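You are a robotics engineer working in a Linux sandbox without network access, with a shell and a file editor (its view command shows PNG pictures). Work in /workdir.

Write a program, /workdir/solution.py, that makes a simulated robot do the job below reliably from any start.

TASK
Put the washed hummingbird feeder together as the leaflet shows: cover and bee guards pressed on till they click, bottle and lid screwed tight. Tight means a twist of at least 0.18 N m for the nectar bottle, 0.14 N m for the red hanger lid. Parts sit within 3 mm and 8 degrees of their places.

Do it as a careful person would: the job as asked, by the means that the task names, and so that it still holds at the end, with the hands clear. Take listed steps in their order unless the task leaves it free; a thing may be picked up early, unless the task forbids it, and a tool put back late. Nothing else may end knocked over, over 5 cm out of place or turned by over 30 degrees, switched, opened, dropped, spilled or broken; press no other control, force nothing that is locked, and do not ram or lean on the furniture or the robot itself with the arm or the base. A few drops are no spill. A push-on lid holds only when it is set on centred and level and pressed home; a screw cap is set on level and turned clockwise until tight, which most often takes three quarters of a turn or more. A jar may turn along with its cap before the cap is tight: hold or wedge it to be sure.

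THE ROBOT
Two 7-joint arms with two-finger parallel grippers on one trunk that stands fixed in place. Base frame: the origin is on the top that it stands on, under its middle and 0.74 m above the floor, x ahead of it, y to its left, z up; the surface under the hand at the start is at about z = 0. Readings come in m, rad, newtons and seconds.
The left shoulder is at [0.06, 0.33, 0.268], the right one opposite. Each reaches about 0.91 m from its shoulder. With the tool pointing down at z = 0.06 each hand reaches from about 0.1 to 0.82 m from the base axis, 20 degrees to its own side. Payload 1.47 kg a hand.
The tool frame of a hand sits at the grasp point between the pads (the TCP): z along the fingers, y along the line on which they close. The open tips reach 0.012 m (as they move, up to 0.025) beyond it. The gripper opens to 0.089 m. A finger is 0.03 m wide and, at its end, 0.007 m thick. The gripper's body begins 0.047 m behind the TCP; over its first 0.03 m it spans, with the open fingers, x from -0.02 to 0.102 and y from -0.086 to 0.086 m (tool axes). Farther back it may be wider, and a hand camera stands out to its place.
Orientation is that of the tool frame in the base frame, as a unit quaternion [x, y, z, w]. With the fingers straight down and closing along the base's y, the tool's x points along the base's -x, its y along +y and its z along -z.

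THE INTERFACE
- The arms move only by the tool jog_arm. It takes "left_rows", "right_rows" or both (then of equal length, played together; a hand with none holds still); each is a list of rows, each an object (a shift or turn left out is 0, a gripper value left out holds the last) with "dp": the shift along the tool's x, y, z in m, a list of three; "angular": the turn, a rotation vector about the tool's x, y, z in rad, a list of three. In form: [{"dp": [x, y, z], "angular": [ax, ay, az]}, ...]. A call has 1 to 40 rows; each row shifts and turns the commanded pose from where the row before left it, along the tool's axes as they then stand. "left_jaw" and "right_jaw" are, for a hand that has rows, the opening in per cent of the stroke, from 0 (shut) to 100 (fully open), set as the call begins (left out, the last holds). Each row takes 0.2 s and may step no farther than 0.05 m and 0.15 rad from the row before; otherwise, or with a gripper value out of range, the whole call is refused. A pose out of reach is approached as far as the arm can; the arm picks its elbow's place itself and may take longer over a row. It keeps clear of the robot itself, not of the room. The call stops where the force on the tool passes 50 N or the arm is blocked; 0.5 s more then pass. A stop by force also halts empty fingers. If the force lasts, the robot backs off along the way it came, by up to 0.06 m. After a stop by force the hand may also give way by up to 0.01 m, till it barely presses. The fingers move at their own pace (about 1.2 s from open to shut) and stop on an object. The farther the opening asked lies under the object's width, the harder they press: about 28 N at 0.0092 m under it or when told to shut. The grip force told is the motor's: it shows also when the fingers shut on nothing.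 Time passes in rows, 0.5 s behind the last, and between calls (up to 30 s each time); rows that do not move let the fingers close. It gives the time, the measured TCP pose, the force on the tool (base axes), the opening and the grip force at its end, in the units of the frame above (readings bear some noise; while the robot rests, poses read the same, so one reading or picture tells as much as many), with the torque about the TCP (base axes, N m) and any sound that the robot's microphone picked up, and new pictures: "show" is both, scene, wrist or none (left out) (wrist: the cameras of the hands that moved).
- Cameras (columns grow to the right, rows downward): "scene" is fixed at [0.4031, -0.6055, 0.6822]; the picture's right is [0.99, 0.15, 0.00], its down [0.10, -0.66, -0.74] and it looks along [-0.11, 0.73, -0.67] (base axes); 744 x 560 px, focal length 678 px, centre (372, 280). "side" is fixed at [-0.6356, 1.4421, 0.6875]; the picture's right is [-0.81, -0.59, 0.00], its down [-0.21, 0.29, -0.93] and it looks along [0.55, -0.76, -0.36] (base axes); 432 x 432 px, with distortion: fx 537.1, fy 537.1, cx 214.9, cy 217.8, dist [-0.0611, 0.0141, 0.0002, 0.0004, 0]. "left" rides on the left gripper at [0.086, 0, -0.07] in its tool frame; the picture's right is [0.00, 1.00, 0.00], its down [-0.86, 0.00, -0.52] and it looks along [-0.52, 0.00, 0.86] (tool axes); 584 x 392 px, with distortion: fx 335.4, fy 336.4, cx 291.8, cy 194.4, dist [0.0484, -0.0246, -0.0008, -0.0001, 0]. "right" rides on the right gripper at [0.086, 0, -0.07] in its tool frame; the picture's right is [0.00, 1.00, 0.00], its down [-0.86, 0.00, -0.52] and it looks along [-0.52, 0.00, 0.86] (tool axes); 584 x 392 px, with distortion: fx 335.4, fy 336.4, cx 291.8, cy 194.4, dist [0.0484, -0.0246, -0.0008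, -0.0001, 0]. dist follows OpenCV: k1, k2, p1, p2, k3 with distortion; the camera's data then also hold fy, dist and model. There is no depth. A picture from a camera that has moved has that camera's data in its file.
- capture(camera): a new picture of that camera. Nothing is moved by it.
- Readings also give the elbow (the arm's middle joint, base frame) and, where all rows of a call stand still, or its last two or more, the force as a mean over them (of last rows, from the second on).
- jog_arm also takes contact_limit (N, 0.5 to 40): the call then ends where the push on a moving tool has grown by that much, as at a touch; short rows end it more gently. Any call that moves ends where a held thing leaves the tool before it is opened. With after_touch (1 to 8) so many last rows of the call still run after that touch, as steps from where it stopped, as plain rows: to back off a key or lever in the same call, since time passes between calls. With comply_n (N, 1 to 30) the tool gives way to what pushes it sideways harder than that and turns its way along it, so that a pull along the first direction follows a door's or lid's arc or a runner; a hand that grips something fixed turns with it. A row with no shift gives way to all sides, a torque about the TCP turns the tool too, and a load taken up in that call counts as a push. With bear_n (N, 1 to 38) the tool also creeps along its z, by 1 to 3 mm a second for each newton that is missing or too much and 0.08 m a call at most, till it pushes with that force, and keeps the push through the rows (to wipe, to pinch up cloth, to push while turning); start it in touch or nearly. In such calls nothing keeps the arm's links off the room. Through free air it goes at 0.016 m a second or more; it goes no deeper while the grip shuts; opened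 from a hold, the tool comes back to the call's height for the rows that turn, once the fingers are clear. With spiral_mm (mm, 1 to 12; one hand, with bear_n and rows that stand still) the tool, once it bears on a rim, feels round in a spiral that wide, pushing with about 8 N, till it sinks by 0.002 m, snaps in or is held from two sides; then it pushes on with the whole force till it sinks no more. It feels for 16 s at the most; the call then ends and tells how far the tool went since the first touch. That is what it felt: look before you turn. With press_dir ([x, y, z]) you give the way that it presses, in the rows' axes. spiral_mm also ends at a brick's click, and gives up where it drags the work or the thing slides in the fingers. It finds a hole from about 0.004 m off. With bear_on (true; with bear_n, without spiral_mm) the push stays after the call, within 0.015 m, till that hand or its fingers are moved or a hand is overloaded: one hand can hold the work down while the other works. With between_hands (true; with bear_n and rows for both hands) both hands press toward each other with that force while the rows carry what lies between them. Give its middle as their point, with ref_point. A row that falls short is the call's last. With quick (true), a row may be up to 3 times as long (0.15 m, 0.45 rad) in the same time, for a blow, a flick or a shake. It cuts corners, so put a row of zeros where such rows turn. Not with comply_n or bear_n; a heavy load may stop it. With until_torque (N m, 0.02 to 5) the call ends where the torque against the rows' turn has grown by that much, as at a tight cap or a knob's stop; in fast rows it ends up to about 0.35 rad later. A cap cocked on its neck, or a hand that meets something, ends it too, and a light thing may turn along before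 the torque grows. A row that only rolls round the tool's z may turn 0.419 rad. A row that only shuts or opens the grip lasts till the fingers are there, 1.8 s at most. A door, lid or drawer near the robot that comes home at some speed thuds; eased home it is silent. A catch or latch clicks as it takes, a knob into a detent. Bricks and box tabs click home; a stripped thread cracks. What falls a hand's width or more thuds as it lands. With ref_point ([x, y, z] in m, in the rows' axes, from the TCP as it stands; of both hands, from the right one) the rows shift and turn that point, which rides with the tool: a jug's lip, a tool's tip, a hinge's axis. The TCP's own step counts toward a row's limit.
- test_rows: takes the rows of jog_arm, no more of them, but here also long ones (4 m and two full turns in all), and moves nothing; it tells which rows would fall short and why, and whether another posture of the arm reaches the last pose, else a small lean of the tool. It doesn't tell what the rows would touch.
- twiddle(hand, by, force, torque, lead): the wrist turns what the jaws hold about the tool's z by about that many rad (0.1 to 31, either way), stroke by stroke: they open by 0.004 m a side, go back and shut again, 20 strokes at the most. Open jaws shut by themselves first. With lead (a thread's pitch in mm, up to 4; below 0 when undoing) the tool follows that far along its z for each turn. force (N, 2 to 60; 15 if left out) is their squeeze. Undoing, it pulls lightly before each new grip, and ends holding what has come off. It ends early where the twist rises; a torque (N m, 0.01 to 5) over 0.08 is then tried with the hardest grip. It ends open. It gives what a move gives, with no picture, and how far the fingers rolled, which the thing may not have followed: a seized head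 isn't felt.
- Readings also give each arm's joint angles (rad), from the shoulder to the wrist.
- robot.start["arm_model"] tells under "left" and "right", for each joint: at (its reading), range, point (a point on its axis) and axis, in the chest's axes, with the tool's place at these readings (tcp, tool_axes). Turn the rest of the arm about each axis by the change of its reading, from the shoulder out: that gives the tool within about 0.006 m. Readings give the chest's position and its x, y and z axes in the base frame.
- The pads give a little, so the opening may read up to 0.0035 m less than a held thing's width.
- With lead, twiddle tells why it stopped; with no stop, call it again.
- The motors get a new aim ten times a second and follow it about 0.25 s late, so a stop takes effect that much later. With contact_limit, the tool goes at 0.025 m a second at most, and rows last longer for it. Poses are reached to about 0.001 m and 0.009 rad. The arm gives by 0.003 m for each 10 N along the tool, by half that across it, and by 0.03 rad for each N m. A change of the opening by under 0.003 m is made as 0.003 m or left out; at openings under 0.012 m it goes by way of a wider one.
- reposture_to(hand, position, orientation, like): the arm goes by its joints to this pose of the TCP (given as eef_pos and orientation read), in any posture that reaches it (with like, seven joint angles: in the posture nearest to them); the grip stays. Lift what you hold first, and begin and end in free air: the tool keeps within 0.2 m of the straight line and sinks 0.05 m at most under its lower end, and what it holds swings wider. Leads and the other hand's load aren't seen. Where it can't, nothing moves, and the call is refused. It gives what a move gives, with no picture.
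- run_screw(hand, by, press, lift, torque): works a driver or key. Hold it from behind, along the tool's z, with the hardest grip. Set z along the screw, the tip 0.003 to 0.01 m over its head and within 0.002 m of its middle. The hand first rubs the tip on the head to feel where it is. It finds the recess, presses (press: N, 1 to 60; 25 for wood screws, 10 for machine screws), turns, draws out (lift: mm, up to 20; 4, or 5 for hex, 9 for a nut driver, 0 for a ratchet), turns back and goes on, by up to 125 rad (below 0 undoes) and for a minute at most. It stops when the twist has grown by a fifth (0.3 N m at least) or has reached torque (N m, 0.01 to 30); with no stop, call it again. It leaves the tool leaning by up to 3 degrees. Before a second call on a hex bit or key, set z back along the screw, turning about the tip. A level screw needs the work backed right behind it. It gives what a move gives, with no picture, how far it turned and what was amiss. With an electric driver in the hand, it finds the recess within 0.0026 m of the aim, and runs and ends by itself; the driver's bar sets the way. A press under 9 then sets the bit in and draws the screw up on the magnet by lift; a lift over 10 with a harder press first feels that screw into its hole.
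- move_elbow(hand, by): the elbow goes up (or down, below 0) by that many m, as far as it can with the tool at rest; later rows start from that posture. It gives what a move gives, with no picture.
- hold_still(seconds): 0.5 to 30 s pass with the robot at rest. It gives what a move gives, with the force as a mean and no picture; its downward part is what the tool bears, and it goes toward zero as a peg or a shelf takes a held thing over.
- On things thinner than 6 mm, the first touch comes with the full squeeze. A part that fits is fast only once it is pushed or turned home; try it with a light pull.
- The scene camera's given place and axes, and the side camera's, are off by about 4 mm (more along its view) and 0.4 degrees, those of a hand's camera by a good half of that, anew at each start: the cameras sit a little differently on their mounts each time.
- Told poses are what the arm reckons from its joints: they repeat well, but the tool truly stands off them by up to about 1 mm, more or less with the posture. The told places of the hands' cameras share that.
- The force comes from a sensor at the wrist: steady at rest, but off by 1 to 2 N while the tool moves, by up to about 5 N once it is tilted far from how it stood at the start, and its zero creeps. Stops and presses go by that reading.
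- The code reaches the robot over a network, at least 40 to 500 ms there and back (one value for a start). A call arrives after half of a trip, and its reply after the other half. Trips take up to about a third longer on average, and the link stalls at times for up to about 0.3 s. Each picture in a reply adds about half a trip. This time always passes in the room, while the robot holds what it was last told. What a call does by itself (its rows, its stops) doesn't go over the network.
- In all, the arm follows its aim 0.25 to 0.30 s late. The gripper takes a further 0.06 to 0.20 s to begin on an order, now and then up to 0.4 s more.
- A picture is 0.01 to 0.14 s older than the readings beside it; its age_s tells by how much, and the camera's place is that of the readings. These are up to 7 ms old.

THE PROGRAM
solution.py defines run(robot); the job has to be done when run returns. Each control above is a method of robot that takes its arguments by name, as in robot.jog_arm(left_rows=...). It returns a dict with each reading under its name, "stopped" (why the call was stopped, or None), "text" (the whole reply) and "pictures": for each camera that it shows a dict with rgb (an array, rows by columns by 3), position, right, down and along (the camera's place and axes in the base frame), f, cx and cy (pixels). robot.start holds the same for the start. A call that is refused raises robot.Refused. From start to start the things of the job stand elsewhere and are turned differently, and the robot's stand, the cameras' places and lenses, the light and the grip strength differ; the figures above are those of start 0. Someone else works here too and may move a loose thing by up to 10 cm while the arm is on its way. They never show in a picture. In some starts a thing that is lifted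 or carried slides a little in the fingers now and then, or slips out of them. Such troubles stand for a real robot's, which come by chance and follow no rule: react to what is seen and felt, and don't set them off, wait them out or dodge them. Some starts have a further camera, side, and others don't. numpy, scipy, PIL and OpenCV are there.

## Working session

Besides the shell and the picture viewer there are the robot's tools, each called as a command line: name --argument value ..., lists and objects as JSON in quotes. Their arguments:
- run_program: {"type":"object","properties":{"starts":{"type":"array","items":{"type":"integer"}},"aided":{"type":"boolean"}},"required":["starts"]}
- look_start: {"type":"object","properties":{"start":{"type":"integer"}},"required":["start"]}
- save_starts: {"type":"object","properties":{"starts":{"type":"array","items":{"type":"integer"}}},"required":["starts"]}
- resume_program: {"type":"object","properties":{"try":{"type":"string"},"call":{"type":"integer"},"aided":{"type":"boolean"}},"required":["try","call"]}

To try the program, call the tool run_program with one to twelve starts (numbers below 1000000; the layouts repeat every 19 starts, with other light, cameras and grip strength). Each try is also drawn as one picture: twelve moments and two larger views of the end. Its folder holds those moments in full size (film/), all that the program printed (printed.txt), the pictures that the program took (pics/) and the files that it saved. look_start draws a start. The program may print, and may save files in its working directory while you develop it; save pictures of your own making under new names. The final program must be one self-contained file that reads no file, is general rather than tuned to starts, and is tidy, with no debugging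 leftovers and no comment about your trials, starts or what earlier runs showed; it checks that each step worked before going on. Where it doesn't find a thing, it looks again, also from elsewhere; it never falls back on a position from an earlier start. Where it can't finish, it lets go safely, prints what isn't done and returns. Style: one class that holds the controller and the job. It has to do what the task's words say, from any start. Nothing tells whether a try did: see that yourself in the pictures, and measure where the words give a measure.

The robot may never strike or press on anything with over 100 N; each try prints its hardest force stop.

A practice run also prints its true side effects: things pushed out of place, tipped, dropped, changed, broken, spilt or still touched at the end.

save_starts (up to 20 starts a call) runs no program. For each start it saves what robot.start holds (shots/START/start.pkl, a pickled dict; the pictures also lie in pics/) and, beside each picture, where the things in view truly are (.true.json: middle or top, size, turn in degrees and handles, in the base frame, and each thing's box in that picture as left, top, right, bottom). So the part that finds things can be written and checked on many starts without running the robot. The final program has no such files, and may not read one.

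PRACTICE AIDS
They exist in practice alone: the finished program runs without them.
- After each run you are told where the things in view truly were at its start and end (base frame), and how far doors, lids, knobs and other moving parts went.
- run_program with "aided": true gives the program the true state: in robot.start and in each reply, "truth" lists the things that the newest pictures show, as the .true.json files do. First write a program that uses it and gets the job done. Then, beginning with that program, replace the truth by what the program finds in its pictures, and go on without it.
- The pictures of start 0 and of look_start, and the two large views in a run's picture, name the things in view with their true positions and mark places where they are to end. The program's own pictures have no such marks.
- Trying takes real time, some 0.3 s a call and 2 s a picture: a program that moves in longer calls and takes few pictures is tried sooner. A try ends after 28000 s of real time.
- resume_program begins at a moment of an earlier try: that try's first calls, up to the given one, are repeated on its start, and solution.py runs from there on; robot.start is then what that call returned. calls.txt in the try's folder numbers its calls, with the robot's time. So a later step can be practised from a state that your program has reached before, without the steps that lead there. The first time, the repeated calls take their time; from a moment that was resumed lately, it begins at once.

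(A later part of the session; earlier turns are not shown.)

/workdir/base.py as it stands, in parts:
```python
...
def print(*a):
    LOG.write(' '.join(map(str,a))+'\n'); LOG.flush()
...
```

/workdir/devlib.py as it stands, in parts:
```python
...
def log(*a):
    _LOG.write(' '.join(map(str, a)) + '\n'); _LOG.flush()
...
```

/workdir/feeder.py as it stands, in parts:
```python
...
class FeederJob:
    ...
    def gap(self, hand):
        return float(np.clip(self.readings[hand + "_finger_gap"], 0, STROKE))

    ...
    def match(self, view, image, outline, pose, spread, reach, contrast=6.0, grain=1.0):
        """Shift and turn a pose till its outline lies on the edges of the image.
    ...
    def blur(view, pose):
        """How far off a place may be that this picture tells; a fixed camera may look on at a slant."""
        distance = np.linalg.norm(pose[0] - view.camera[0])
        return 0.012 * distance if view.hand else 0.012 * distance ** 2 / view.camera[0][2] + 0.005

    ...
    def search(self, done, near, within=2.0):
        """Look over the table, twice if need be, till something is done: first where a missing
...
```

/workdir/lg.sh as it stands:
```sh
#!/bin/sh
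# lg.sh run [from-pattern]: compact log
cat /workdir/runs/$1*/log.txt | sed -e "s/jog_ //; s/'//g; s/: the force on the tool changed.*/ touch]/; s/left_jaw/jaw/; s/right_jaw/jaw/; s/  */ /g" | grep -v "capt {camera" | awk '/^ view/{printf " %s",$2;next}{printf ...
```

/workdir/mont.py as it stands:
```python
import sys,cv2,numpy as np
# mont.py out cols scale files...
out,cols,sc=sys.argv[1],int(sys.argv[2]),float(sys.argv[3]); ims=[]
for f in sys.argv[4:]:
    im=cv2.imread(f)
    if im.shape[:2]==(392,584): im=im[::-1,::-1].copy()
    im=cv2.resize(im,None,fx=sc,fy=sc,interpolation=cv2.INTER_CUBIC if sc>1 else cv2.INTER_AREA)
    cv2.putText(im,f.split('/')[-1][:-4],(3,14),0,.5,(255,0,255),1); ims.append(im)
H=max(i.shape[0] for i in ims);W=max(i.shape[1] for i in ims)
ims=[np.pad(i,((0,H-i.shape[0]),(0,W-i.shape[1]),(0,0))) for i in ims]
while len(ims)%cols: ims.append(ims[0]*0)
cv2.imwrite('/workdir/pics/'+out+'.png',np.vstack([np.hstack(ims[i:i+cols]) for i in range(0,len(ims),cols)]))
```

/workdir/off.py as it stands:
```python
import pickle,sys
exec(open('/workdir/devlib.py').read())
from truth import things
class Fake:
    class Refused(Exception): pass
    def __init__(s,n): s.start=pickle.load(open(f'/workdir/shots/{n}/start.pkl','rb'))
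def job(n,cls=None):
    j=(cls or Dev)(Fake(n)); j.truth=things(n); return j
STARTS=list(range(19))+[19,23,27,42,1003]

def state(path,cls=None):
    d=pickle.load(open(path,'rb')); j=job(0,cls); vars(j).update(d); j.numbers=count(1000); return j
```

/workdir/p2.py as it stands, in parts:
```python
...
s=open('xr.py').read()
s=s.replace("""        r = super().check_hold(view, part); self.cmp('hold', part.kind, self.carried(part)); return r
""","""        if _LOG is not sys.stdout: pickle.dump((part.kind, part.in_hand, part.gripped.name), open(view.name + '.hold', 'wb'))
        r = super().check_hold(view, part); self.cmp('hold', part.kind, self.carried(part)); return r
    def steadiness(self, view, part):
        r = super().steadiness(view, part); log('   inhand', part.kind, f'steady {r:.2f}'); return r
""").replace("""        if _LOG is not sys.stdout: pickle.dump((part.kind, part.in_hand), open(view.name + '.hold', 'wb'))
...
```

View /workdir/pics/m1.png

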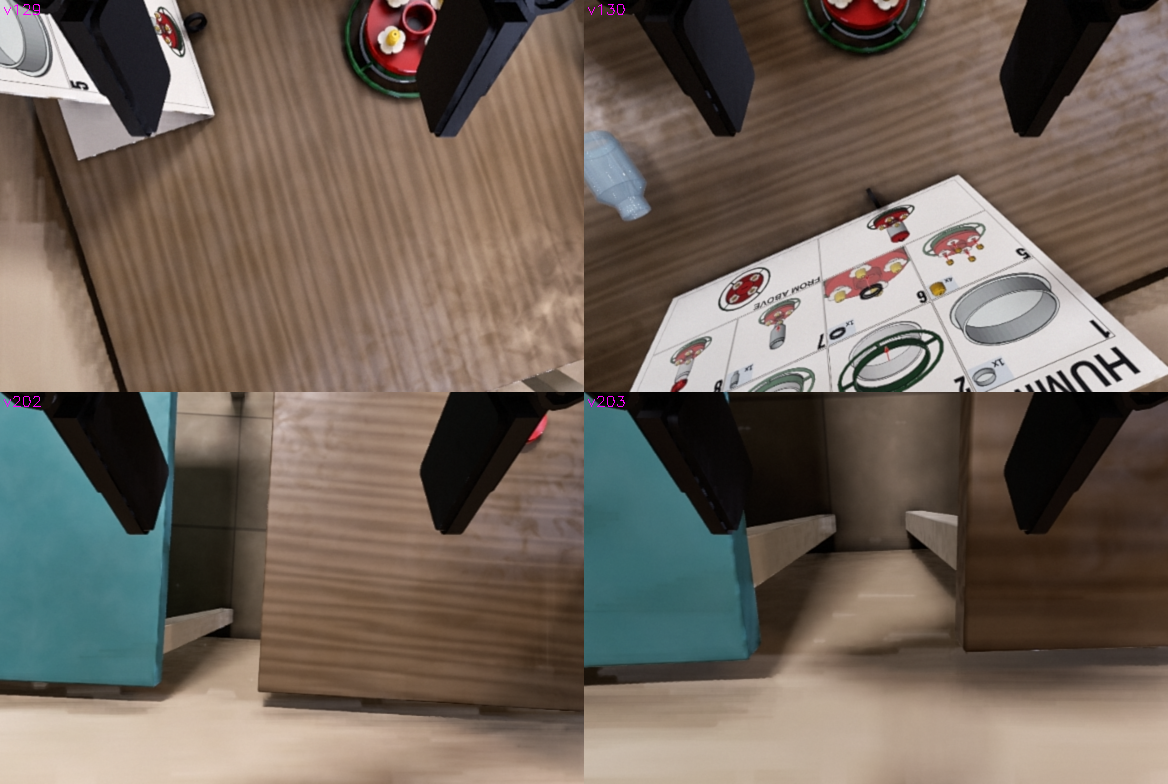

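```bash
cd /workdir && cat > t29.py <<'E'
import glob,re,collections,numpy as np
D=collections.defaultdict(list)
for f in sorted(glob.glob('runs/0[23]*/log.txt')):
    if f[5:8]<'026': continue
    for l in open(f):
        m=re.match(r'\s+NEW (\w+) (\w+) (v\d+) (\w+) \[(.*)\] q([\d.]+) s([\d.]+) c(\d+) blur(\d+)',l)
        if m:
            z=float(m[5].split()[2])
            D[m[2],m[4]!='None',m[1], m[2]=='seal' and z>12].append((float(m[6]),float(m[7]),int(m[8]),int(m[9]),f[5:-8]+'/'+m[3]))
for k in sorted(D):
    v=D[k];print(k,len(v),'q',np.percentile([x[0] for x in v],[0,10,50,90,100]).round(2),'c',np.percentile([x[2] for x in v],[0,10,50,90,100]).round(0))
for k in sorted(D):
    if k[2]=='FALSE' and k[1]: print(k,D[k][:14])
E
python3 t29.py | cut -c1-700; cat xi.py mkinj.py stcall.py kin.sh
```

```text
('basin', False, 'FALSE', False) 4 q [0.46 0.46 0.55 0.67 0.68] c [ 9.  9. 13. 18. 18.]
('basin', False, 'true', False) 39 q [0.73 0.74 0.9  0.95 0.98] c [ 9. 12. 20. 25. 29.]
('basin', True, 'FALSE', False) 1 q [0.63 0.63 0.63 0.63 0.63] c [8. 8. 8. 8. 8.]
('basin', True, 'true', False) 9 q [0.65 0.76 0.83 0.87 0.87] c [10. 10. 16. 18. 21.]
('bottle', False, 'FALSE', False) 52 q [0.45 0.47 0.6  0.68 0.76] c [ 2.  4. 11. 18. 38.]
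('bottle', False, 'true', False) 36 q [0.7  0.84 0.98 1.   1.  ] c [10. 14. 17. 24. 28.]
('bottle', True, 'FALSE', False) 7 q [0.45 0.46 0.48 0.58 0.59] c [ 3.  3.  7. 18. 19.]
('bottle', True, 'true', False) 12 q [0.84 0.96 0.97 1.   1.  ] c [12. 12. 16. 20. 20.]
('cover', False, 'FALSE', False) 2 q [0.75 0.75 0.75 0.75 0.75] c [20. 20. 20. 20. 20.]
('cover', False, 'true', False) 42 q [0.49 0.58 0.95 1.   1.  ] c [ 8. 14. 40. 48. 50.]
('cover', True, 'true', False) 5 q [0.71 0.79 0.9  0.98 1.  ] c [11. 15. 32. 39. 42.]
('flower', False, 'FALSE', False) 68 q [0.7  0.7  0.74 1.   1.  ] c [ 36.  37.  69. 108. 122.]
('flower', False, 'true', False) 158 q [0.74 0.97 1.   1.   1.  ] c [ 66.  84. 106. 143. 155.]
('flower', True, 'FALSE', False) 4 q [0.7  0.73 0.8  0.87 0.9 ] c [38. 39. 45. 64. 70.]
('flower', True, 'true', False) 42 q [0.83 0.96 1.   1.   1.  ] c [ 46.  62.  79. 115. 124.]
('guard', False, 'FALSE', False) 24 q [0.5  0.55 0.7  1.   1.  ] c [10. 15. 22. 34. 35.]
('guard', False, 'true', False) 173 q [0.5  0.75 1.   1.   1.  ] c [14. 22. 34. 47. 57.]
('guard', True, 'FALSE', False) 15 q [0.5  0.5  0.6  0.71 0.82] c [ 9.  9. 12. 24. 27.]
('guard', True, 'true', False) 65 q [0.75 0.85 1.   1.   1.  ] c [18. 23. 32. 42. 47.]
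('lid', False, 'FALSE', False) 5 q [0.7  0.74 0.85 0.96 0.96] c [17. 17. 18. 23. 23.]
('lid', False, 'true', False) 62 q [0.59 0.76 0.97 1.   1.  ] c [ 9. 15. 30. 39. 49.]
('lid', True, 'FALSE', False) 3 q [0.66 0.66 0.66 0.68 0.68] c [24. 25. 27. 27. 27.]
('lid', True, 'true', False) 7 q [1. 1. 1. 1. 1.] c [27. 29. 33. 36. 37.]
('perch', False, 'FALSE', False) 1 q [0.57 0.57 0.57 0.57 0.57] c [14. 14. 14. 14. 14.]
('perch', False, 'true', False) 25 q [0.46 0.64 0.87 0.96 0.98] c [ 6.  9. 16. 19. 23.]
('perch', True, 'true', False) 22 q [0.57 0.7  0.9  0.97 0.99] c [10. 11. 17. 20. 26.]
('seal', False, 'FALSE', False) 37 q [0.47 0.57 0.6  1.   1.  ] c [  6.  15.  34.  66. 101.]
('seal', False, 'true', False) 52 q [0.57 0.91 1.   1.   1.  ] c [10. 20. 28. 43. 48.]
('seal', True, 'FALSE', False) 19 q [0.45 0.47 0.58 0.62 0.67] c [ 6.  7. 10. 16. 28.]
('seal', True, 'FALSE', True) 3 q [0.6  0.6  0.6  0.62 0.62] c [11. 14. 24. 26. 26.]
('seal', True, 'true', False) 13 q [0.56 0.63 0.84 0.93 0.95] c [ 7.  9. 17. 28. 35.]
('seal', True, 'true', True) 2 q [1. 1. 1. 1. 1.] c [18. 18. 18. 18. 18.]
('basin', True, 'FALSE', False) [(0.63, 0.62, 8, 3, '033_start301/v009')]
('bottle', True, 'FALSE', False) [(0.45, 0.53, 3, 6, '026_start18/v016'), (0.48, 0.53, 7, 7, '026_start202/v014'), (0.48, 0.6, 17, 8, '026_start202/v018'), (0.46, 0.51, 3, 5, '026_start202/v020'), (0.5, 0.77, 4, 7, '026_start202/v040'), (0.58, 0.55, 19, 6, '027_start3/v200'), (0.59, 0.67, 11, 6, '027_start7/v049')]
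('flower', True, 'FALSE', False) [(0.7, 0.73, 38, 7, '026_start18/v020'), (0.8, 0.57, 49, 8, '027_start10/v069'), (0.9, 0.58, 70, 8, '033_start300/v012'), (0.8, 0.57, 41, 5, '036_start315/v019')]
('guard', True, 'FALSE', False) [(0.5, 1.0, 18, 7, '026_start202/v032'), (0.5, 1.0, 12, 7, '026_start202/v036'), (0.5, 1.0, 12, 6, '026_start202/v040'), (0.5, 1.0, 9, 6, '026_start202/v040'), (0.6, 1.0, 10, 6, '027_start0/v165'), (0.6, 1.0, 9, 6, '027_start0/v310'), (0.7, 1.0, 22, 6, '027_start0/v609'), (0.82, 0.55, 17, 6, '027_start1/v120'), (0.69, 0.65, 11, 8, '027_start1/v266'), (0.6, 1.0, 26, 6, '027_start1/v361'), (0.71, 0.7, 20, 7, '027_start10/v140'), (0.6, 1.0, 27, 7, '027_start10/v158'), (0.6, 1.0, 14, 6, '027_start10/v158'), (0.65, 1.0, 12, 7, '027_start3/v305')]
('lid', True, 'FALSE', False) [(0.66, 0.58, 24, 7, '027_start1/v141'), (0.66, 0.73, 27, 6, '027_start1/v179'), (0.68, 0.54, 27, 7, '027_start1/v236')]
('seal', True, 'FALSE', False) [(0.48, 1.0, 11, 7, '026_start18/v028'), (0.5, 0.73, 8, 6, '026_start202/v010'), (0.5, 1.0, 7, 6, '026_start202/v024'), (0.46, 0.95, 8, 7, '026_start202/v032'), (0.48, 1.0, 13, 7, '026_start202/v032'), (0.54, 0.88, 12, 7, '026_start203/v008'), (0.47, 1.0, 11, 6, '026_start205/v006'), (0.52, 0.6, 7, 7, '026_start209/v006'), (0.45, 0.74, 6, 6, '026_start210/v003'), (0.58, 0.69, 9, 5, '027_start1/v003'), (0.58, 1.0, 9, 7, '027_start10/v160'), (0.58, 1.0, 12, 7, '027_start17/v145'), (0.59, 1.0, 10, 7, '027_start17/v461'), (0.59, 1.0, 11, 7, '027_start17/v1342')]
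('seal', True, 'FALSE', True) [(0.62, 0.75, 11, 3, '036_start303/v021'), (0.6, 1.0, 24, 5, '036_start322/v167'), (0.6, 1.0, 26, 5, '036_start322/v202')]
import json
class Inj(Run):
    drops = []; stop_after = None
    def steps_left(self):
        s = super().steps_left()
        if self.stop_after and len(self.fitted(self.stop_after)) == COUNT[self.stop_after]: return []
        return s
    def shed(self, d):
        log('## SHED', d); super().shed(d); self.tell(*[k for k in COUNT if k in self.missed], 'cover')
    def bring(self, part, port):
        if not (self.drops and self.drops[0][0] == part.kind): return super().bring(part, port)
        kind, r, ang, *z = self.drops.pop(0)
        hand, seat = self.holder(part), SEATS[part.kind]
        feeder = [o for o in self.parts if o.fitted]
        off = r * 1e-3 * level(azimuth(self.seat(port) - self.seat() if port is not None else self.feeder()[1][:, 0]) + ang * DEGREE) + self.seat() - self.seat(port)
        plan = self.choose(self.plans([(0, hand, [(t[0] + off + (seat.over + (z[0] * 1e-3 if z else 0)) * UP, t[1])]) for t in self.settings(part, port)], seat.open, feeder))
        self.travel(plan); self.jog(hand, plan.poses[0])
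        log('## DROP', kind, r, ang, mm(self.seat()))
        self.robot.jog_arm(**{hand + '_rows': [dict(dp=[0, 0, 0])], hand + '_jaw': min(100, (part.grip.width + .014) / STROKE * 100)})
        self.robot.jog_arm(**{hand + '_rows': [dict(dp=[0, 0, 0])] * 4}); self.n += 2
        self.tell(kind)
        self.jog(hand, gap=0)
        raise Setback('drop did not register')
def run(robot):
    cfg = json.load(open('/workdir/inj.json')); t0 = time.process_time()
    if 'arm_model' in robot.start and robot.start['time'] < 1:
        j = Inj(robot); j.truth = robot.start.get('truth')
        L = [t for t in j.truth if t['name'] == 'leaflet'][0]['centre']
        c = min(cfg['starts'], key=lambda c: apart(c['leaflet'], L))
    else:
        S = [(c, pickle.load(open('/workdir/runs/' + c['state'] + '.pkl', 'rb'))) for c in cfg['resumes']]
        c, d = min(S, key=lambda s: abs(s[1]['readings']['time'] - robot.start['time']))
        j = Inj.__new__(Inj); j.barred = {h: [] for h in HANDS}; j.grips_tried = []
        vars(j).update(d); j.robot = robot; j.numbers = count(1000); j.readings.update(robot.start); j.aims = {}
        j.recover()
    j.drops, j.stop_after = c['drops'], c.get('stop')
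    try: j.run()
    except SystemExit: print('DEV TIME LIMIT')
    except Exception: log(traceback.format_exc()); raise
    finally: log('cpu', time.process_time() - t0)
import json,sys
exec(open('/workdir/off.py').read())
def mk(cfg,resumes=()):
    S=[]
    for n,(drops,stop) in cfg.items():
        j=job(n%19); L=[t for t in j.truth if t['name']=='leaflet'][0]['centre']
        S.append(dict(leaflet=L[:2],drops=drops,stop=stop)); print(n,L)
    json.dump(dict(starts=S,resumes=list(resumes)),open('/workdir/inj.json','w'))
import pickle,glob,sys,re
for run in sys.argv[1:]:
    C=open(f'/workdir/runs/{run}/calls.txt').read().split('\n')
    for f in sorted(glob.glob(f'/workdir/runs/{run}/state*.pkl')):
        d=pickle.load(open(f,'rb')); n=int(f[-7:-4]); print(run,f[-12:],round(d['readings']['time'],1),'|',' ; '.join(c[:34] for c in C if re.match(rf'\s*({n}|{n+1})\b',c)))
cd /workdir; ./build.sh xb.py; (timeout 550 python3 t_kin.py 0 1 2 3 4 5 6 7 8 > /tmp/a.txt 2>&1 & timeout 550 python3 t_kin.py 9 10 11 12 13 14 15 16 17 18 > /tmp/b.txt 2>&1; wait); cat /tmp/a.txt /tmp/b.txt | sed 's/<The feeder is put together.>/OK/; s/<Not done.*/FAIL/'
```

```bash
cd /workdir && for r in 316 318 315; do echo == $r; W=150 ./lg.sh 036_start$r | sed -e 's/ F\[[^]]*\] T\[[^]]*\]//' | grep -B7 -E "did not get hold|out of reach" | cut -c1-140 | head -42; done
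```

```text
== 316
283 t632 {jaw: 33.75} l [490.9 206.6 86.3] yaw-68 z[ 0.1 -0.1] gap29.5/0.0 
284 t634 l [490.8 206.3 53.1] yaw-68 z[ 0.1 -0.1] gap29.5/0.0  v081
285 t636 l [491. 205.3 49. ] yaw-68 z[ 0.1 -0.1] gap29.5/0.0 
286 t638 {contact_limit: 6} l [491.3 205.3 26.9] yaw-68 z[ 0.1 -0.1] gap29.5/0.1 
287 t640 {jaw: 0.0} l [491.2 205.4 26.8] yaw-68 z[ 0.1 -0.1] gap18.1/28.2 
288 t642 l [491.2 205.4 26.8] yaw-68 z[ 0.1 -0.1] gap18.1/27.8  v082
 FORGET guard [488.9 203.2 14.3] r[-139.3 -67.4 -50.7]
## Setback in placing guard 4 of 4: the fingers did not get hold of the guard
--
298 t663 {jaw: 33.75} l [490.2 205.6 87.1] yaw-53 z[-0.1 0.1] gap29.5/0.1 
299 t665 l [489.6 205.7 53.1] yaw-53 z[-0.1 0.1] gap29.5/0.1  v086
300 t666 l [489.9 205.5 49. ] yaw-52 z[-0.1 0. ] gap29.5/0.0 
301 t669 {contact_limit: 6} l [490. 205.7 27.4] yaw-52 z[-0.1 0. ] gap29.5/0.0 
302 t671 {jaw: 0.0} l [490.1 205.8 27.4] yaw-52 z[-0.1 0. ] gap18.3/28.1 
303 t672 l [490.1 205.7 27.4] yaw-52 z[-0.1 0. ] gap18.3/27.4  v087
 FORGET guard [488.1 203.1 14.3] r[-138. -69.3 -50.2]
## Setback in placing guard 4 of 4: the fingers did not get hold of the guard
--
315 t697 {jaw: 33.75} l [488.2 205.2 86.8] yaw-79 z[-0.2 -0. ] gap30.0/0.1 
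316 t699 l [488.6 204.8 53.3] yaw-79 z[-0.2 -0. ] gap30.0/0.1  v092
317 t701 l [488.8 204.9 49.2] yaw-79 z[-0.2 -0. ] gap30.0/0.0 
318 t704 {contact_limit: 6} l [489.2 204.6 27.2] yaw-79 z[-0.2 -0. ] gap30.0/0.1 
319 t706 {jaw: 0.0} l [489.2 204.5 27.2] yaw-79 z[-0.2 -0. ] gap18.1/27.6 
320 t708 l [489.2 204.6 27.2] yaw-79 z[-0.2 -0. ] gap18.1/27.7  v093
 FORGET guard [487. 202. 14.3] r[-135.6 -72.5 -49.3]
## Setback in placing guard 4 of 4: the fingers did not get hold of the guard
== 318
315 t569 {jaw: 50.62} r [ 762.8 -178.6 89.3] yaw-60 z[ 6.1 -10.2] gap45.6/0.0 
316 t571 r [ 764.1 -181.1 47. ] yaw-60 z[ 6.1 -10.2] gap45.6/0.1  v085
317 t572 r [ 765.5 -182.7 43.1] yaw-60 z[ 6.1 -10.2] gap45.6/0.1 
318 t574 {contact_limit: 6} r [ 766.3 -184.1 29.7] yaw-60 z[ 6.1 -10.2] gap45.6/0.0 
319 t576 {jaw: 0.0} r [ 766.5 -184.2 31. ] yaw-60 z[ 6.1 -10.2] gap0.0/17.7 [stopped in row 1 (right hand): the 
320 t577 r [ 766.8 -184. 31.5] yaw-60 z[ 6.1 -10.2] gap0.0/17.9  v086
 FORGET seal [ 764.3 -180.8 0. ] r[0. 0. 0.]
## Setback in placing seal 1 of 1: the fingers did not get hold of the seal
--
329 t592 {jaw: 50.62} r [ 763.7 -180.2 89. ] yaw8 z[11.9 1.6] gap45.6/0.0 
330 t594 r [ 765.8 -180.3 47. ] yaw8 z[11.9 1.6] gap45.6/0.0  v090
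331 t596 r [ 767. -179.8 43.1] yaw8 z[11.9 1.6] gap45.6/0.1 
332 t597 {contact_limit: 6} r [ 769.2 -179.8 29.3] yaw8 z[11.9 1.6] gap45.6/0.1 
333 t599 {jaw: 0.0} r [ 769.9 -179.1 32.6] yaw8 z[12. 1.6] gap15.0/27.3 
334 t600 r [ 769.9 -178.8 33.1] yaw8 z[11.8 1.6] gap0.0/22.7 [stopped in row 2 (right hand): the held thing lef
 FORGET seal [ 765.5 -180.1 0. ] r[0. 0. 0.]
## Setback in placing seal 1 of 1: the fingers did not get hold of the seal
== 315
140 t276 r [271.8 192.5 131.5] yaw44 z[0.3 0.4] gap39.6/0.0 
141 t278 {jaw: 100.0} r [272.5 192.5 131.1] yaw44 z[0.3 0.4] gap88.8/0.1 
142 t280 r [271.6 192.3 131.1] yaw44 z[0.3 0.4] gap88.8/0.1  v043
 feeder cover [242.8 164.3 22. ] r[ 0. 0. -46.1] true-own [-0.8 -1.3 0. ] yaw 179.0 tilt 0
143 t283 repo r [302. 45.1 287.9] yaw45 z[5.3 5.8] gap88.8/0.1 q[ 0.99 -0.21 0.02 2.13 -0.02 1.09 0.23] 
144 t285 repo r [ 267.2 -108.8 342.1] yaw47 z[10.1 10.9] gap88.8/0.0 q[ 0.8 -0.83 0.01 2.46 0.02 1.25 -0.01] 
145 t286 r [ 267.2 -108.6 342. ] yaw47 z[10.1 11. ] gap88.8/0.0  v044
## Setback in placing flower 3 of 4: the flower is out of reach
```

```bash
cd /workdir && W=170 ./lg.sh 036_start316 | sed -e 's/ F\[[^]]*\] T\[[^]]*\]//' | grep -A150 -m1 "guard slipped" | grep -E "measure|##|hold|NEW|FORGET|jaw: 0|steady" | cut -c1-150 | head -50; python3 mont.py m1 3 0.9 runs/036_start316/v08[0125].png runs/036_start316/v09[12].png
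```

```text
## Setback in placing guard 4 of 4: the guard slipped out of the left hand
 NEW true guard v078 None [484.7 210.3 5. ] q0.93 s0.75 c36 blur19
 measure guard [488.9 203.8 14.3] r[-139.1 -67.8 -50.6] true-own [ 2.1 5.2 -18.3] yaw 94.0 tilt 140
287 t640 {jaw: 0.0} l [491.2 205.4 26.8] yaw-68 z[ 0.1 -0.1] gap18.1/28.2 
 FORGET guard [488.9 203.2 14.3] r[-139.3 -67.4 -50.7]
## Setback in placing guard 4 of 4: the fingers did not get hold of the guard
 NEW true guard v084 left [491.1 205.7 10.5] q1.00 s1.00 c37 blur5
 measure guard [487.8 203. 14.3] r[-138.8 -68.2 -50.5] true-own [ 2.2 5. -18.3] yaw 94.0 tilt 140
302 t671 {jaw: 0.0} l [490.1 205.8 27.4] yaw-52 z[-0.1 0. ] gap18.3/28.1 
 FORGET guard [488.1 203.1 14.3] r[-138. -69.3 -50.2]
## Setback in placing guard 4 of 4: the fingers did not get hold of the guard
 NEW true guard v089 left [490.6 204.6 10.5] q1.00 s1.00 c41 blur5
 measure guard [487. 202.5 14.3] r[-139.8 -66.8 -50.9] true-own [ 2. 5.5 -18.3] yaw 95.0 tilt 140
 measure guard [486.8 202.3 14.3] r[-135.8 -72.2 -49.4] true-own [ 2.2 5.7 -18.3] yaw 95.0 tilt 140
319 t706 {jaw: 0.0} l [489.2 204.5 27.2] yaw-79 z[-0.2 -0. ] gap18.1/27.6 
 FORGET guard [487. 202. 14.3] r[-135.6 -72.5 -49.3]
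## Setback in placing guard 4 of 4: the fingers did not get hold of the guard
 NEW true guard v095 left [489.7 204.9 10.5] q1.00 s1.00 c40 blur5
 measure guard [485.4 203.4 14.3] r[-135.9 -72.1 -49.5] true-own [ 2.6 4.6 -18.3] yaw 96.0 tilt 140
 measure guard [485.8 202.4 14.3] r[-133.9 -74.7 -48.7] true-own [ 2.2 5.6 -18.3] yaw 96.0 tilt 140
338 t745 {jaw: 0.0} l [487.4 204.5 26.8] yaw-107 z[-0.2 0. ] gap15.3/27.9 
 inhand guard steady 0.57
 hold guard [487.1 203.3 74.4] r[-125.2 -84.9 -45.4] true-own [ -0.1 3.7 -15.4] yaw 97.0 tilt 141
 inhand guard steady 0.55
 hold guard [443.1 198.2 74.3] r[ -38.8 -135.6 -14. ] true-own [ -3.1 1.8 -15.3] yaw 177.0 tilt 141
 measure guard [444.9 197.8 14.3] r[ -22.3 -138.5 -8.1] true-own [ -4.9 2.2 -17.3] yaw 175.0 tilt 140
 measure guard [444.9 199.2 14.3] r[ -23.3 -138.4 -8.5] true-own [ -4.9 0.8 -17.3] yaw 175.0 tilt 140
370 t814 {jaw: 0.0} r [431.1 204.3 28.2] yaw-21 z[ 43.9 -16.6] gap14.8/27.9 
 inhand guard steady 0.31
 hold guard [422.1 206.8 73.7] r[ -25.2 -138. -9.1] true-own [ -4.1 2.2 -15.7] yaw 178.0 tilt 140
 inhand guard steady 0.01
 hold guard [404.2 200.4 71.1] r[ 5.1 -64.8 8.3] true-own [-5.2 -1.4 -8.1] yaw -21.0 tilt 65
 FORGET guard [404.7 201. 7.6] r[ 7.1 -89.8 7.4] v108
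 NEW FALSE bottle v108 None [ 401.4 -159.1 28. ] q0.59 s0.52 c15 blur18
 NEW true guard v109 left [392.8 197.5 10.5] q1.00 s1.00 c43 blur5
 measure guard [394.1 198.4 14.3] r[ 11.1 -139.6 4. ] true-own [ -5.1 0.6 -17.3] yaw -158.0 tilt 140
399 t874 {jaw: 0.0} l [379.1 196.5 28.1] yaw9 z[46.3 7. ] gap14.8/28.5 
```

View /workdir/pics/m1.png

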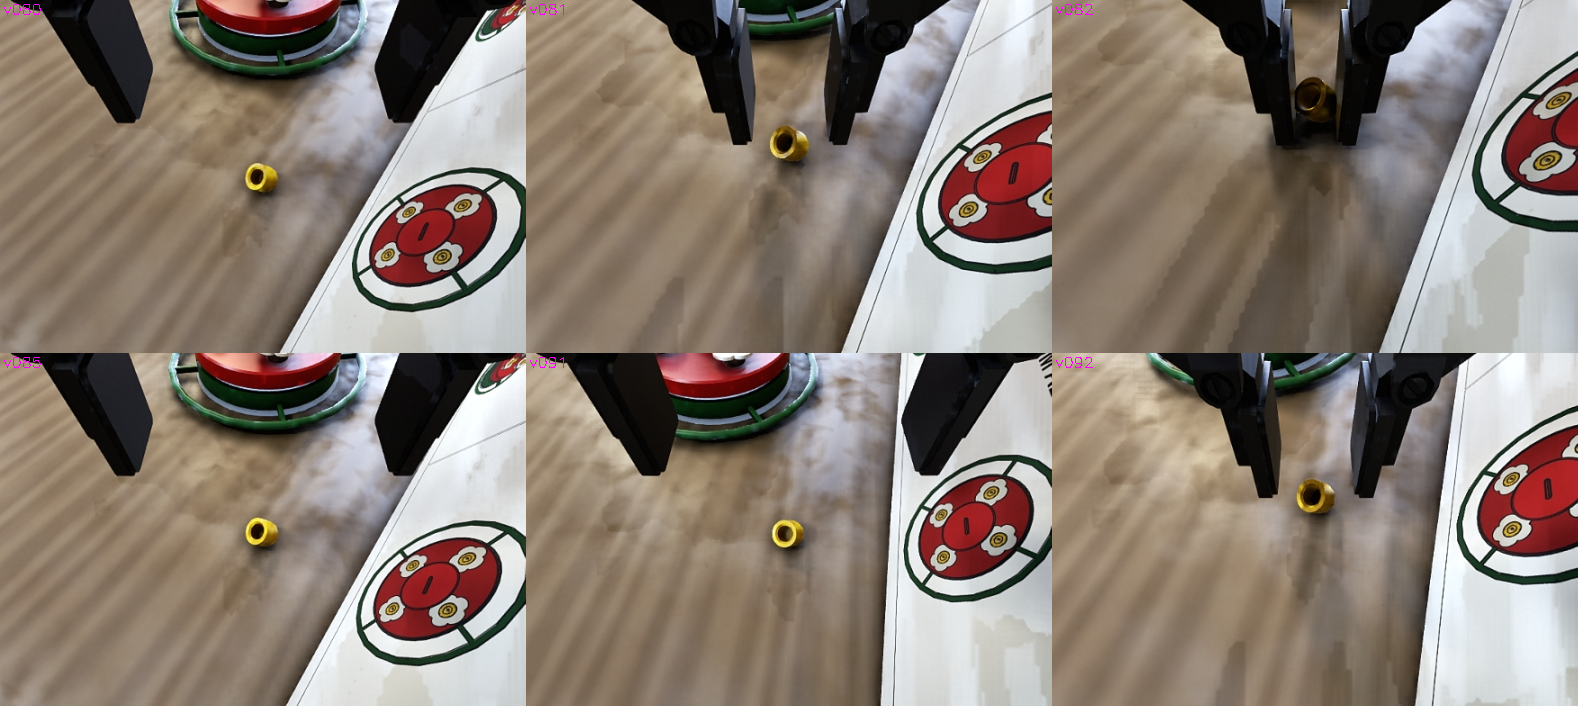

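```bash
cd /workdir && W=170 ./lg.sh 036_start316 | sed -e 's/ F\[[^]]*\] T\[[^]]*\]//' | grep -A330 -m1 "^370 t814" | grep -E "measure|##|hold|NEW true|jaw: 0|limit: 3|attach|jaw: 33" | cut -c1-135 | head -70; grep -h "tilt" runs/0[23]*/log.txt | grep "measure guard" | awk '{print $NF}' | sort -n | uniq -c | tr '\n' ';'
```

```text
370 t814 {jaw: 0.0} r [431.1 204.3 28.2] yaw-21 z[ 43.9 -16.6] gap14.8/27.9 
 hold guard [422.1 206.8 73.7] r[ -25.2 -138. -9.1] true-own [ -4.1 2.2 -15.7] yaw 178.0 tilt 140
 hold guard [404.2 200.4 71.1] r[ 5.1 -64.8 8.3] true-own [-5.2 -1.4 -8.1] yaw -21.0 tilt 65
378 t833 {contact_limit: 3} r [413.7 202.5 28.9] yaw9 z[-19.3 -3.3] gap14.8/28.1 ["stopped in row 13 (right hand) touch]
379 t834 {jaw: 33.75} r [413.7 202.5 28.8] yaw9 z[-19.3 -3.3] gap30.0/0.0 
 NEW true guard v109 left [392.8 197.5 10.5] q1.00 s1.00 c43 blur5
 measure guard [394.1 198.4 14.3] r[ 11.1 -139.6 4. ] true-own [ -5.1 0.6 -17.3] yaw -158.0 tilt 140
394 t864 {jaw: 33.75} l [355.5 192.2 87.9] yaw9 z[46.3 7.4] gap30.0/0.0 
399 t874 {jaw: 0.0} l [379.1 196.5 28.1] yaw9 z[46.3 7. ] gap14.8/28.5 
 hold guard [370.8 194.4 72.4] r[ 7.6 -140. 2.6] true-own [ -4.8 0.6 -17.4] yaw -160.0 tilt 140
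 hold guard [384.9 200.6 72.1] r[ 5.2 -64.8 7.9] true-own [-6.9 -0.6 -8.1] yaw -15.0 tilt 65
407 t892 {contact_limit: 3} l [393.8 201.2 29.6] yaw10 z[-19.8 -0.7] gap14.8/28.0 ["stopped in row 13 (left hand) touch]
408 t894 {jaw: 33.75} l [393.8 201.2 29.7] yaw10 z[-19.8 -0.7] gap29.5/0.2 
 NEW true guard v115 None [341.6 190.4 5. ] q1.00 s1.00 c34 blur18
 measure guard [342.1 181.9 7.6] r[-103.9 -38.2 -103.9] true-own [ 4.9 5.1 -10.6] yaw -51.0 tilt 90
 measure guard [340.8 182.7 7.6] r[-104.9 -36.9 -104.9] true-own [ 6.2 4.3 -10.6] yaw -51.0 tilt 90
419 t919 {jaw: 33.75} l [373.1 208. 87.6] yaw-141 z[-36.5 -29.4] gap30.4/0.1 
423 t928 {jaw: 0.0} l [353.7 193. 27.9] yaw-141 z[-36.5 -29.4] gap14.8/28.2 
 hold guard [358.2 199.9 67.8] r[-108.4 -32.4 -108.4] true-own [ 7.8 3.1 -9.8] yaw -51.0 tilt 90
 hold guard [360.9 199. 69.2] r[ -6.6 -13.7 -51. ] true-own [ 0.1 3. -2.2] yaw 103.0 tilt 15
430 t945 {contact_limit: 3} l [370.8 187.7 30.1] yaw-50 z[-8.8 18.3] gap14.8/27.4 ["stopped in row 13 (left hand) touch]
431 t947 {jaw: 33.75} l [371. 187.7 30.6] yaw-50 z[-8.8 18.3] gap29.5/0.0 
 NEW true guard v124 left [377. 178. 9.5] q1.00 s1.00 c46 blur5
 measure guard [375.9 178.4 14.5] r[ -0. -180. -0.] true-own [ -0.9 0.6 -14.5] yaw -42.0 tilt 180
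441 t968 {jaw: 33.75} l [340.9 168.4 88.3] yaw15 z[45.4 12. ] gap29.5/0.0 
445 t977 {jaw: 0.0} l [364.8 175.7 28. ] yaw15 z[45.4 12. ] gap14.8/28.0 
 hold guard [351.8 172.3 74.8] r[ 0. 180. -0.1] true-own [ -0.8 0.7 -14.8] yaw -42.0 tilt 179
 hold guard [364.8 181.1 75.2] r[ -0. -105.9 21.1] true-own [ -6.8 -1.1 -13.2] yaw -66.0 tilt 105
453 t995 {contact_limit: 3} l [374. 183.9 29. ] yaw15 z[-18.8 -5.2] gap14.8/27.8 ["stopped in row 13 (left hand) touch]
454 t997 {jaw: 33.75} l [373.9 183.9 28.9] yaw15 z[-18.8 -5.2] gap30.0/0.0 
 NEW true guard v131 left [360.3 184.4 5. ] q0.90 s1.00 c37 blur6
 measure guard [365. 188.2 7.6] r[ 12.7 -89.4 12.7] true-own [ -8. -1.2 -10.6] yaw -72.0 tilt 89
 measure guard [352.9 183.4 7.6] r[-116.4 -20.5 -116.4] true-own [ 4.1 3.6 -10.6] yaw -72.0 tilt 89
 measure guard [363.6 188.6 7.6] r[ 12.1 -89.4 12.1] true-own [ -6.6 -1.6 -10.6] yaw -72.0 tilt 89
 measure guard [365.1 187.8 7.6] r[ 13.2 -89.3 13.2] true-own [ -8.1 -0.8 -10.6] yaw -72.0 tilt 89
472 t1044 {jaw: 33.75} l [326. 176.6 87.9] yaw17 z[44.8 13.6] gap29.5/0.0 
476 t1053 {jaw: 0.0} l [349.7 183.2 27.6] yaw18 z[44.6 14.2] gap15.3/28.3 
 hold guard [341.7 180.6 68.4] r[ 13.8 -89.3 13.9] true-own [ -7.7 -1.6 -11.4] yaw -69.0 tilt 89
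 hold guard [361.5 179.7 69.1] r[ -1.7 -14.9 -12.1] true-own [-2.5 1.3 -1.1] yaw -66.0 tilt 14
484 t1071 {contact_limit: 3} l [375.9 176.2 29. ] yaw-12 z[-19.3 4.1] gap15.3/27.6 ["stopped in row 13 (left hand) touch]
485 t1073 {jaw: 33.75} l [375.9 176.2 29. ] yaw-12 z[-19.3 4.1] gap30.0/0.1 
 NEW true guard v141 left [363.2 178.8 5. ] q0.80 s1.00 c47 blur6
 measure guard [361.6 179.6 0. ] r[0. 0. 0.] true-own [-0.6 0.4 0. ] yaw -64.0 tilt 0
494 t1091 {jaw: 33.75} l [361.7 179.7 87. ] yaw-15 z[ 0. -0.] gap30.0/0.1 
498 t1099 {jaw: 0.0} l [361.1 179.2 26.7] yaw-15 z[ 0. -0.] gap14.8/27.8 
 hold guard [361.4 179.5 59.8] r[ 0. 0. -0.] true-own [-0.4 0.5 0.2] yaw -63.0 tilt 0
 hold guard [436. 333.4 88.4] r[ 0.2 -0.1 -38.8] true-own [-1. 0.6 -0.4] yaw -102.0 tilt 0
 attach guard [437.6 329.4 45.4] r[ 0. 0. -40.2] true-own [-2.6 2.6 1.6] yaw -103.0 tilt 0
515 t1146 {jaw: 0.0} l [435.9 331.2 75.4] yaw-55 z[ 0. -0.] gap14.8/28.2 
 measure seal [ 81.1 -45.8 0. ] r[0. 0. 0.] true-own [ 0.9 -0.2 0. ] yaw 142.0 tilt 0
529 t1176 {jaw: 0.0} l [ 92.7 -46.1 28.9] yaw-180 z[-46.9 0.2] gap15.5/28.2 
 hold seal [106. -45.9 59.4] r[0. 0.2 0.5] true-own [-0. -0.1 -0.4] yaw 140.0 tilt 1
 hold seal [280. -40.4 59.9] r[-0.2 0. 30. ] true-own [-0. 0.4 0.1] yaw 170.0 tilt 1
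536 t1190 {contact_limit: 3} l [288.6 -34.8 28.7] yaw-150 z[-40.7 -23.4] gap15.5/28.0 ["stopped in row 13 (left hand) touch]
 measure seal [278.6 -41.2 0. ] r[0. 0. 0.] true-own [0.4 1.2 0. ] yaw 169.0 tilt 0
546 t1211 {jaw: 0.0} l [279.1 -41.7 27.4] yaw-150 z[0.1 0.1] gap15.3/27.6 
 hold seal [278.8 -41.2 59.3] r[-0. -0. -0.1] true-own [ 1.2 1.2 -0.3] yaw 166.0 tilt 0
## Setback in placing seal 1 of 1: the seal slipped out of the left hand
 NEW true seal v158 left [342.4 21. 5. ] q0.89 s1.00 c20 blur6
 measure seal [341.1 22.1 0. ] r[0. 0. 0.] true-own [-0.1 0.9 0. ] yaw -137.0 tilt 0
562 t1245 {jaw: 0.0} l [341.2 22.3 27.1] yaw-45 z[-0. -0.1] gap15.5/27.3 
 hold seal [340.5 22.3 59.6] r[ 0. 0.1 -0. ] true-own [-0.5 0.7 0.4] yaw -137.0 tilt 0
 hold seal [412.4 362.9 85.9] r[ 0.1 -0.2 37.2] true-own [-1.4 0.1 0.1] yaw -108.0 tilt 0
 attach seal [412.2 363.4 35. ] r[ 0. 0. 37.2] true-own [-0.2 -0.4 -1. ] yaw -113.0 tilt 0
 measure bottle [ 420.5 -101.5 28. ] r[-104.2 -37.8 -104.2] true-own [-0.5 0.6 -0. ] yaw -135.0 tilt 90
580 t1285 {jaw: 0.0} l [472.6 -57.9 36.5] yaw40 z[ 0.1 -0.1] gap55.6/27.1 
 hold bottle [ 419.9 -101.4 108.2] r[-104.3 -37.8 -104. ] true-own [ 0.2 0.5 -0. ] yaw 132.0 tilt 90
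 hold bottle [ 501.9 -110.2 107.8] r[-38.9 -83.5 -39.4] true-own [ 0. 0.2 -0.1] yaw -105.0 tilt 90
587 t1302 {contact_limit: 3} l [458.2 -57.6 36.3] yaw-230 z[0. 0.1] gap55.6/26.9 ["stopped in row 13 (left hand) touch]
 measure bottle [ 498.7 -114. 28. ] r[-39.4 -83.6 -39.4] true-own [-0. 1.8 -0. ] yaw -140.0 tilt 90
    384 0;     27 89;     27 90;     14 140;     23 180;
```

```bash
cd /workdir; cat > t30.py <<'E'
import glob,re,collections
D=collections.defaultdict(list)
for f in sorted(glob.glob('runs/0[123]*/log.txt')):
    L=open(f).read().split('\n'); last={}; pend={}
    first={}
    for i,l in enumerate(L):
        m=re.match(r'\s+(hold|measure) (\w+) .* tilt (\d+)',l)
        if m:
            k,t=m[2],int(m[3])
            if m[1]=='hold':
                if k in last and abs(last[k]-t)>40: pend[k]=(last[k],t,f[5:-8])
                last[k]=t
            else:
                if k in pend: p=pend.pop(k); D[k].append((p[0],p[1],t,p[2]))
                last.pop(k,None)
for k,v in D.items():
    c=collections.Counter((round(a,-1),round(b,-1),round(c,-1)) for a,b,c,_ in v); print(k,sorted(c.items()))
E
python3 t30.py
```

```text
bottle [((0, 80, 90), 5), ((0, 90, 90), 6), ((0, 90, 110), 1), ((10, 80, 90), 1), ((10, 90, 110), 1), ((20, 70, 90), 1), ((30, 120, 100), 1)]
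flower [((0, 180, 180), 1), ((180, 80, 0), 9), ((180, 80, 180), 2)]
guard [((0, 80, 90), 4), ((0, 80, 180), 4), ((90, 10, 0), 8), ((90, 20, 0), 8), ((90, 20, 140), 1), ((90, 20, 180), 4), ((90, 160, 180), 2), ((140, 60, 90), 2), ((140, 60, 140), 1), ((140, 60, 180), 1), ((180, 100, 0), 1), ((180, 100, 90), 13)]
seal [((90, 160, 180), 1)]
lid [((140, 50, 0), 1)]
```

```bash
cd /workdir && for f in runs/0[23]*/log.txt; do grep -H -B1 -E "_jaw': 0.0.*left the too" $f | sed -e 's/ F\[[^]]*\] T\[[^]]*\]//; s/runs.//; s/.log.txt//; s/jog_ //' | cut -c1-130; done | head -50; cat > t31.py <<'E'
import glob,re,collections
# seal grips: tilt vs outcome
for f in sorted(glob.glob('runs/0[23]*/log.txt')):
    L=open(f).read().split('\n')
    for i,l in enumerate(L):
        if re.search(r"contact_limit': 6.* gap4[3-6]\.\d",l) and "_jaw': 0.0" in L[i+1]:
            z=re.search(r" z\[([^\]]*)\]",l)[1].split(); t=(float(z[0])**2+float(z[1])**2)**.5
            p=re.search(r" [lr] \[([^\]]*)\]",l)[1].split(); q=re.search(r" [lr] \[([^\]]*)\]",L[i+1])[1].split()
            g=re.search(r" gap([\d.]+)",L[i+2])
            if t>3 or (g and float(g[1])<13): print(f[5:-8],round(t),p,q[2],g and g[1])
E
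python3 t31.py
```

```text
027_start0-163 t321 {'contact_limit': 4} l [349.2 235.6  73.7] yaw65 z[0.2 0.1] gap50.1/0.3 
027_start0:164 t323 {'left_jaw': 0.0} l [350.1 234.7  77.7] yaw65 z[ 0.4 -0.2] gap0.0/22.5 ['stopped in row 1 (left hand): the hel
027_start17-568 t1123 {'contact_limit': 4} r [228.7  24.5  71. ] yaw83 z[ 0.1 -0.1] gap49.9/0.0 
027_start17:569 t1125 {'right_jaw': 0.0} r [228.4  24.3  73.9] yaw84 z[0. 0.] gap0.0/19.7 ['stopped in row 1 (right hand): the hel
027_start3-1119 t2077 {'contact_limit': 4} l [411.5 300.9  72.1] yaw4 z[ 0.2 -0.3] gap50.0/0.0 
027_start3:1120 t2079 {'left_jaw': 0.0} l [412.7 300.7  75.3] yaw4 z[0.3 0. ] gap0.0/22.3 ['stopped in row 1 (left hand): the held
028_start7-547 t1141 {'contact_limit': 5} r [411.5 -92.1 172. ] yaw-200 z[0. 0.] gap88.7/0.1 
028_start7:548 t1144 {'right_jaw': 0.0} r [412.5 -92.3 176.7] yaw-200 z[ 0.1 -0.4] gap0.0/20.5 ['stopped in row 1 (right hand): th
036_start318-318 t574 {'contact_limit': 6} r [ 766.3 -184.1   29.7] yaw-60 z[  6.1 -10.2] gap45.6/0.0 
036_start318:319 t576 {'right_jaw': 0.0} r [ 766.5 -184.2   31. ] yaw-60 z[  6.1 -10.2] gap0.0/17.7 ['stopped in row 1 (right hand
036_start322-362 t666 {'contact_limit': 4} r [332.1 196.9  70. ] yaw65 z[ 0.1 -0.1] gap49.6/0.1 
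036_start322:363 t668 {'right_jaw': 0.0} r [331.4 198.2  73.1] yaw65 z[ 0.2 -0. ] gap0.0/21.4 ['stopped in row 1 (right hand): the
021_start12 40 ['86.5', '-50.8', '29.7'] 30.9 15.5
021_start6 22 ['813.8', '-106.9', '30.2'] 31.9 15.7
022_start12 41 ['86.8', '-50.8', '30.2'] 30.5 15.5
022_start13 22 ['754.3', '-10.7', '30.5'] 33.2 15.8
022_start13 21 ['746.', '8.5', '30.2'] 31.8 15.5
022_start6 22 ['813.3', '-107.1', '29.9'] 30.9 15.1
023_start17 47 ['339.8', '-88.', '30.'] 30. 15.7
023_start17 47 ['388.1', '137.6', '30.4'] 30.3 15.7
023_start17 47 ['365.5', '-83.6', '31.'] 31. 16.0
023_start17 47 ['339.6', '-98.7', '30.'] 30. 15.4
023_start3 47 ['239.5', '-92.2', '30.6'] 30.7 15.0
023_start3 47 ['439.', '558.3', '30.6'] 30.6 16.1
023_start3 47 ['449.7', '554.7', '30.5'] 30.7 16.1
023_start5 47 ['431.1', '469.2', '30.4'] 30.5 15.2
025_start101 21 ['814.8', '-108.3', '30.4'] 31.2 15.7
025_start109 12 ['768.', '-177.2', '28.8'] 32.2 0.0
025_start109 12 ['772.1', '-186.4', '28.6'] 29. 15.1
025_start12 47 ['86.6', '-55.4', '27.6'] 27.9 15.5
025_start13 22 ['752.8', '-13.4', '30.6'] 32.2 15.1
026_start202 47 ['87.3', '-55.', '27.8'] 28.7 15.2
026_start203 21 ['753.6', '-10.7', '30.4'] 31.2 15.6
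026_start203 21 ['748.6', '12.5', '30.5'] 32. 15.2
026_start204 12 ['766.4', '-184.2', '28.8'] 29.8 15.5
028_start0 47 ['510.2', '388.7', '30.9'] 30.9 16.0
028_start0 47 ['445.6', '257.5', '30.5'] 30.5 15.6
028_start1 47 ['309.7', '-138.3', '30.4'] 30.3 16.0
029_start17 47 ['254.2', '74.7', '27.8'] 28. 15.4
033_start310 21 ['813.2', '-108.8', '30.1'] 31.5 15.6
033_start310 12 ['759.5', '-110.6', '29.2'] 31. 15.1
036_start316 47 ['92.2', '-46.', '28.3'] 28.9 15.5
036_start317 21 ['751.9', '-14.1', '30.4'] 30.8 15.1
036_start318 12 ['766.3', '-184.1', '29.7'] 31. 0.0
036_start318 12 ['769.2', '-179.8', '29.3'] 32.6 0.0
036_start318 12 ['769.6', '-185.3', '29.8'] 30.9 15.3
036_start322 41 ['770.5', '-726.9', '29.5'] 29.4 0.0
```

```bash
cd /workdir && cat > t31.py <<'E'
import glob,re,collections
for f in sorted(glob.glob('runs/0[23]*/log.txt')):
    L=open(f).read().split('\n'); out=[]
    for i,l in enumerate(L):
        if re.search(r"contact_limit': 4.* gap(49|50)\.\d",l) and "_jaw': 0.0" in L[i+1]:
            p=re.search(r" [lr] \[([^\]]*)\]",l)[1].split(); q=re.search(r" [lr] \[([^\]]*)\]",L[i+1])[1].split()
            g=[re.search(r" gap([\d.]+)",L[i+k]) for k in (1,2,5,12)]
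            F=re.search(r" F\[([^\]]*)\]",L[i+1])[1]
            out.append(f"{p[2]}>{q[2]} F{F.split()[2]} g"+'/'.join(x[1] if x else '-' for x in g))
    if out: print(f[5:-8],' | '.join(out))
E
python3 t31.py
```

```text
027_start0 73.4>74.8 F3.3 g0.0/49.7/88.8/- | 73.7>77.7 F0.8 g0.0/50.1/88.8/- | 73.6>75.1 F3.2 g0.0/49.7/88.8/- | 73.5>75. F3.3 g0.0/50.1/88.8/- | 73.5>74.9 F3.3 g0.0/50.1/88.8/- | 73.6>74.9 F4.6 g0.0/49.7/88.4/- | 74.>74.7 F3.2 g0.0/50.4/88.8/- | 71.7>72. F0.0 g40.0/40.0/40.0/40.0
027_start10 73.6>75.5 F3.3 g25.5/49.9/88.7/- | 71.5>71.6 F0.5 g40.0/40.0/40.0/40.0 | 73.5>74.7 F3.7 g0.0/50.5/88.4/-
027_start17 73.4>73.8 F1.2 g0.0/49.9/89.0/- | 73.7>74.6 F2.1 g0.0/49.6/89.0/- | 71.>73.9 F1.2 g0.0/49.9/89.0/- | 70.1>70. F0.6 g40.0/40.0/40.0/40.0 | 73.1>73.2 F0.1 g0.0/50.6/89.0/- | 70.9>71. F0.6 g40.0/40.0/40.0/40.0 | 73.1>73.3 F-0.2 g0.0/49.6/89.0/- | 68.9>69.3 F0.3 g40.0/40.0/40.0/40.0 | 73.8>74.6 F2.4 g0.0/49.6/88.3/- | 73.2>74.7 F2.4 g0.0/49.6/89.0/- | 73.6>73.8 F0.3 g0.0/49.6/88.3/- | 73.8>73.4 F-1.4 g0.0/49.9/89.0/- | 73.6>73.6 F-2.4 g0.0/49.9/89.0/- | 73.4>73.3 F-3.3 g0.0/49.6/89.0/- | 73.2>74.6 F-0.4 g0.0/49.9/89.0/- | 73.5>74.4 F-0.6 g0.0/49.9/89.0/-
027_start3 71.7>71.7 F0.8 g39.9/39.9/39.9/39.9 | 71.>71.3 F0.3 g39.9/39.9/39.9/39.9 | 73.8>73.4 F0.2 g0.0/50.0/88.9/- | 73.>74.8 F2.9 g0.0/50.4/88.9/- | 73.3>74.5 F3.8 g0.0/50.4/88.9/- | 72.1>75.3 F-0.1 g0.0/49.7/88.9/- | 71.5>71.6 F0.6 g39.9/39.9/39.9/39.9
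028_start0 69.8>69.8 F0.1 g40.0/40.0/40.0/40.0
028_start1 70.2>70.3 F0.4 g40.0/40.0/40.0/40.0 | 69.6>69.9 F0.3 g40.0/40.0/40.0/40.0
028_start17 69.6>69.9 F0.2 g40.0/40.0/40.0/40.0
028_start3 69.7>69.8 F0.3 g39.9/39.9/39.9/39.9 | 70.8>70.7 F0.4 g39.9/39.9/39.9/39.9
028_start7 69.8>70.2 F0.6 g40.0/40.0/40.0/40.0 | 69.7>70.1 F0.3 g40.0/40.0/8.1/-
031_start3 69.9>69.8 F0.4 g39.9/39.9/39.9/39.9
036_start322 70.>73.1 F-0.2 g0.0/50.3/88.8/88.8
```

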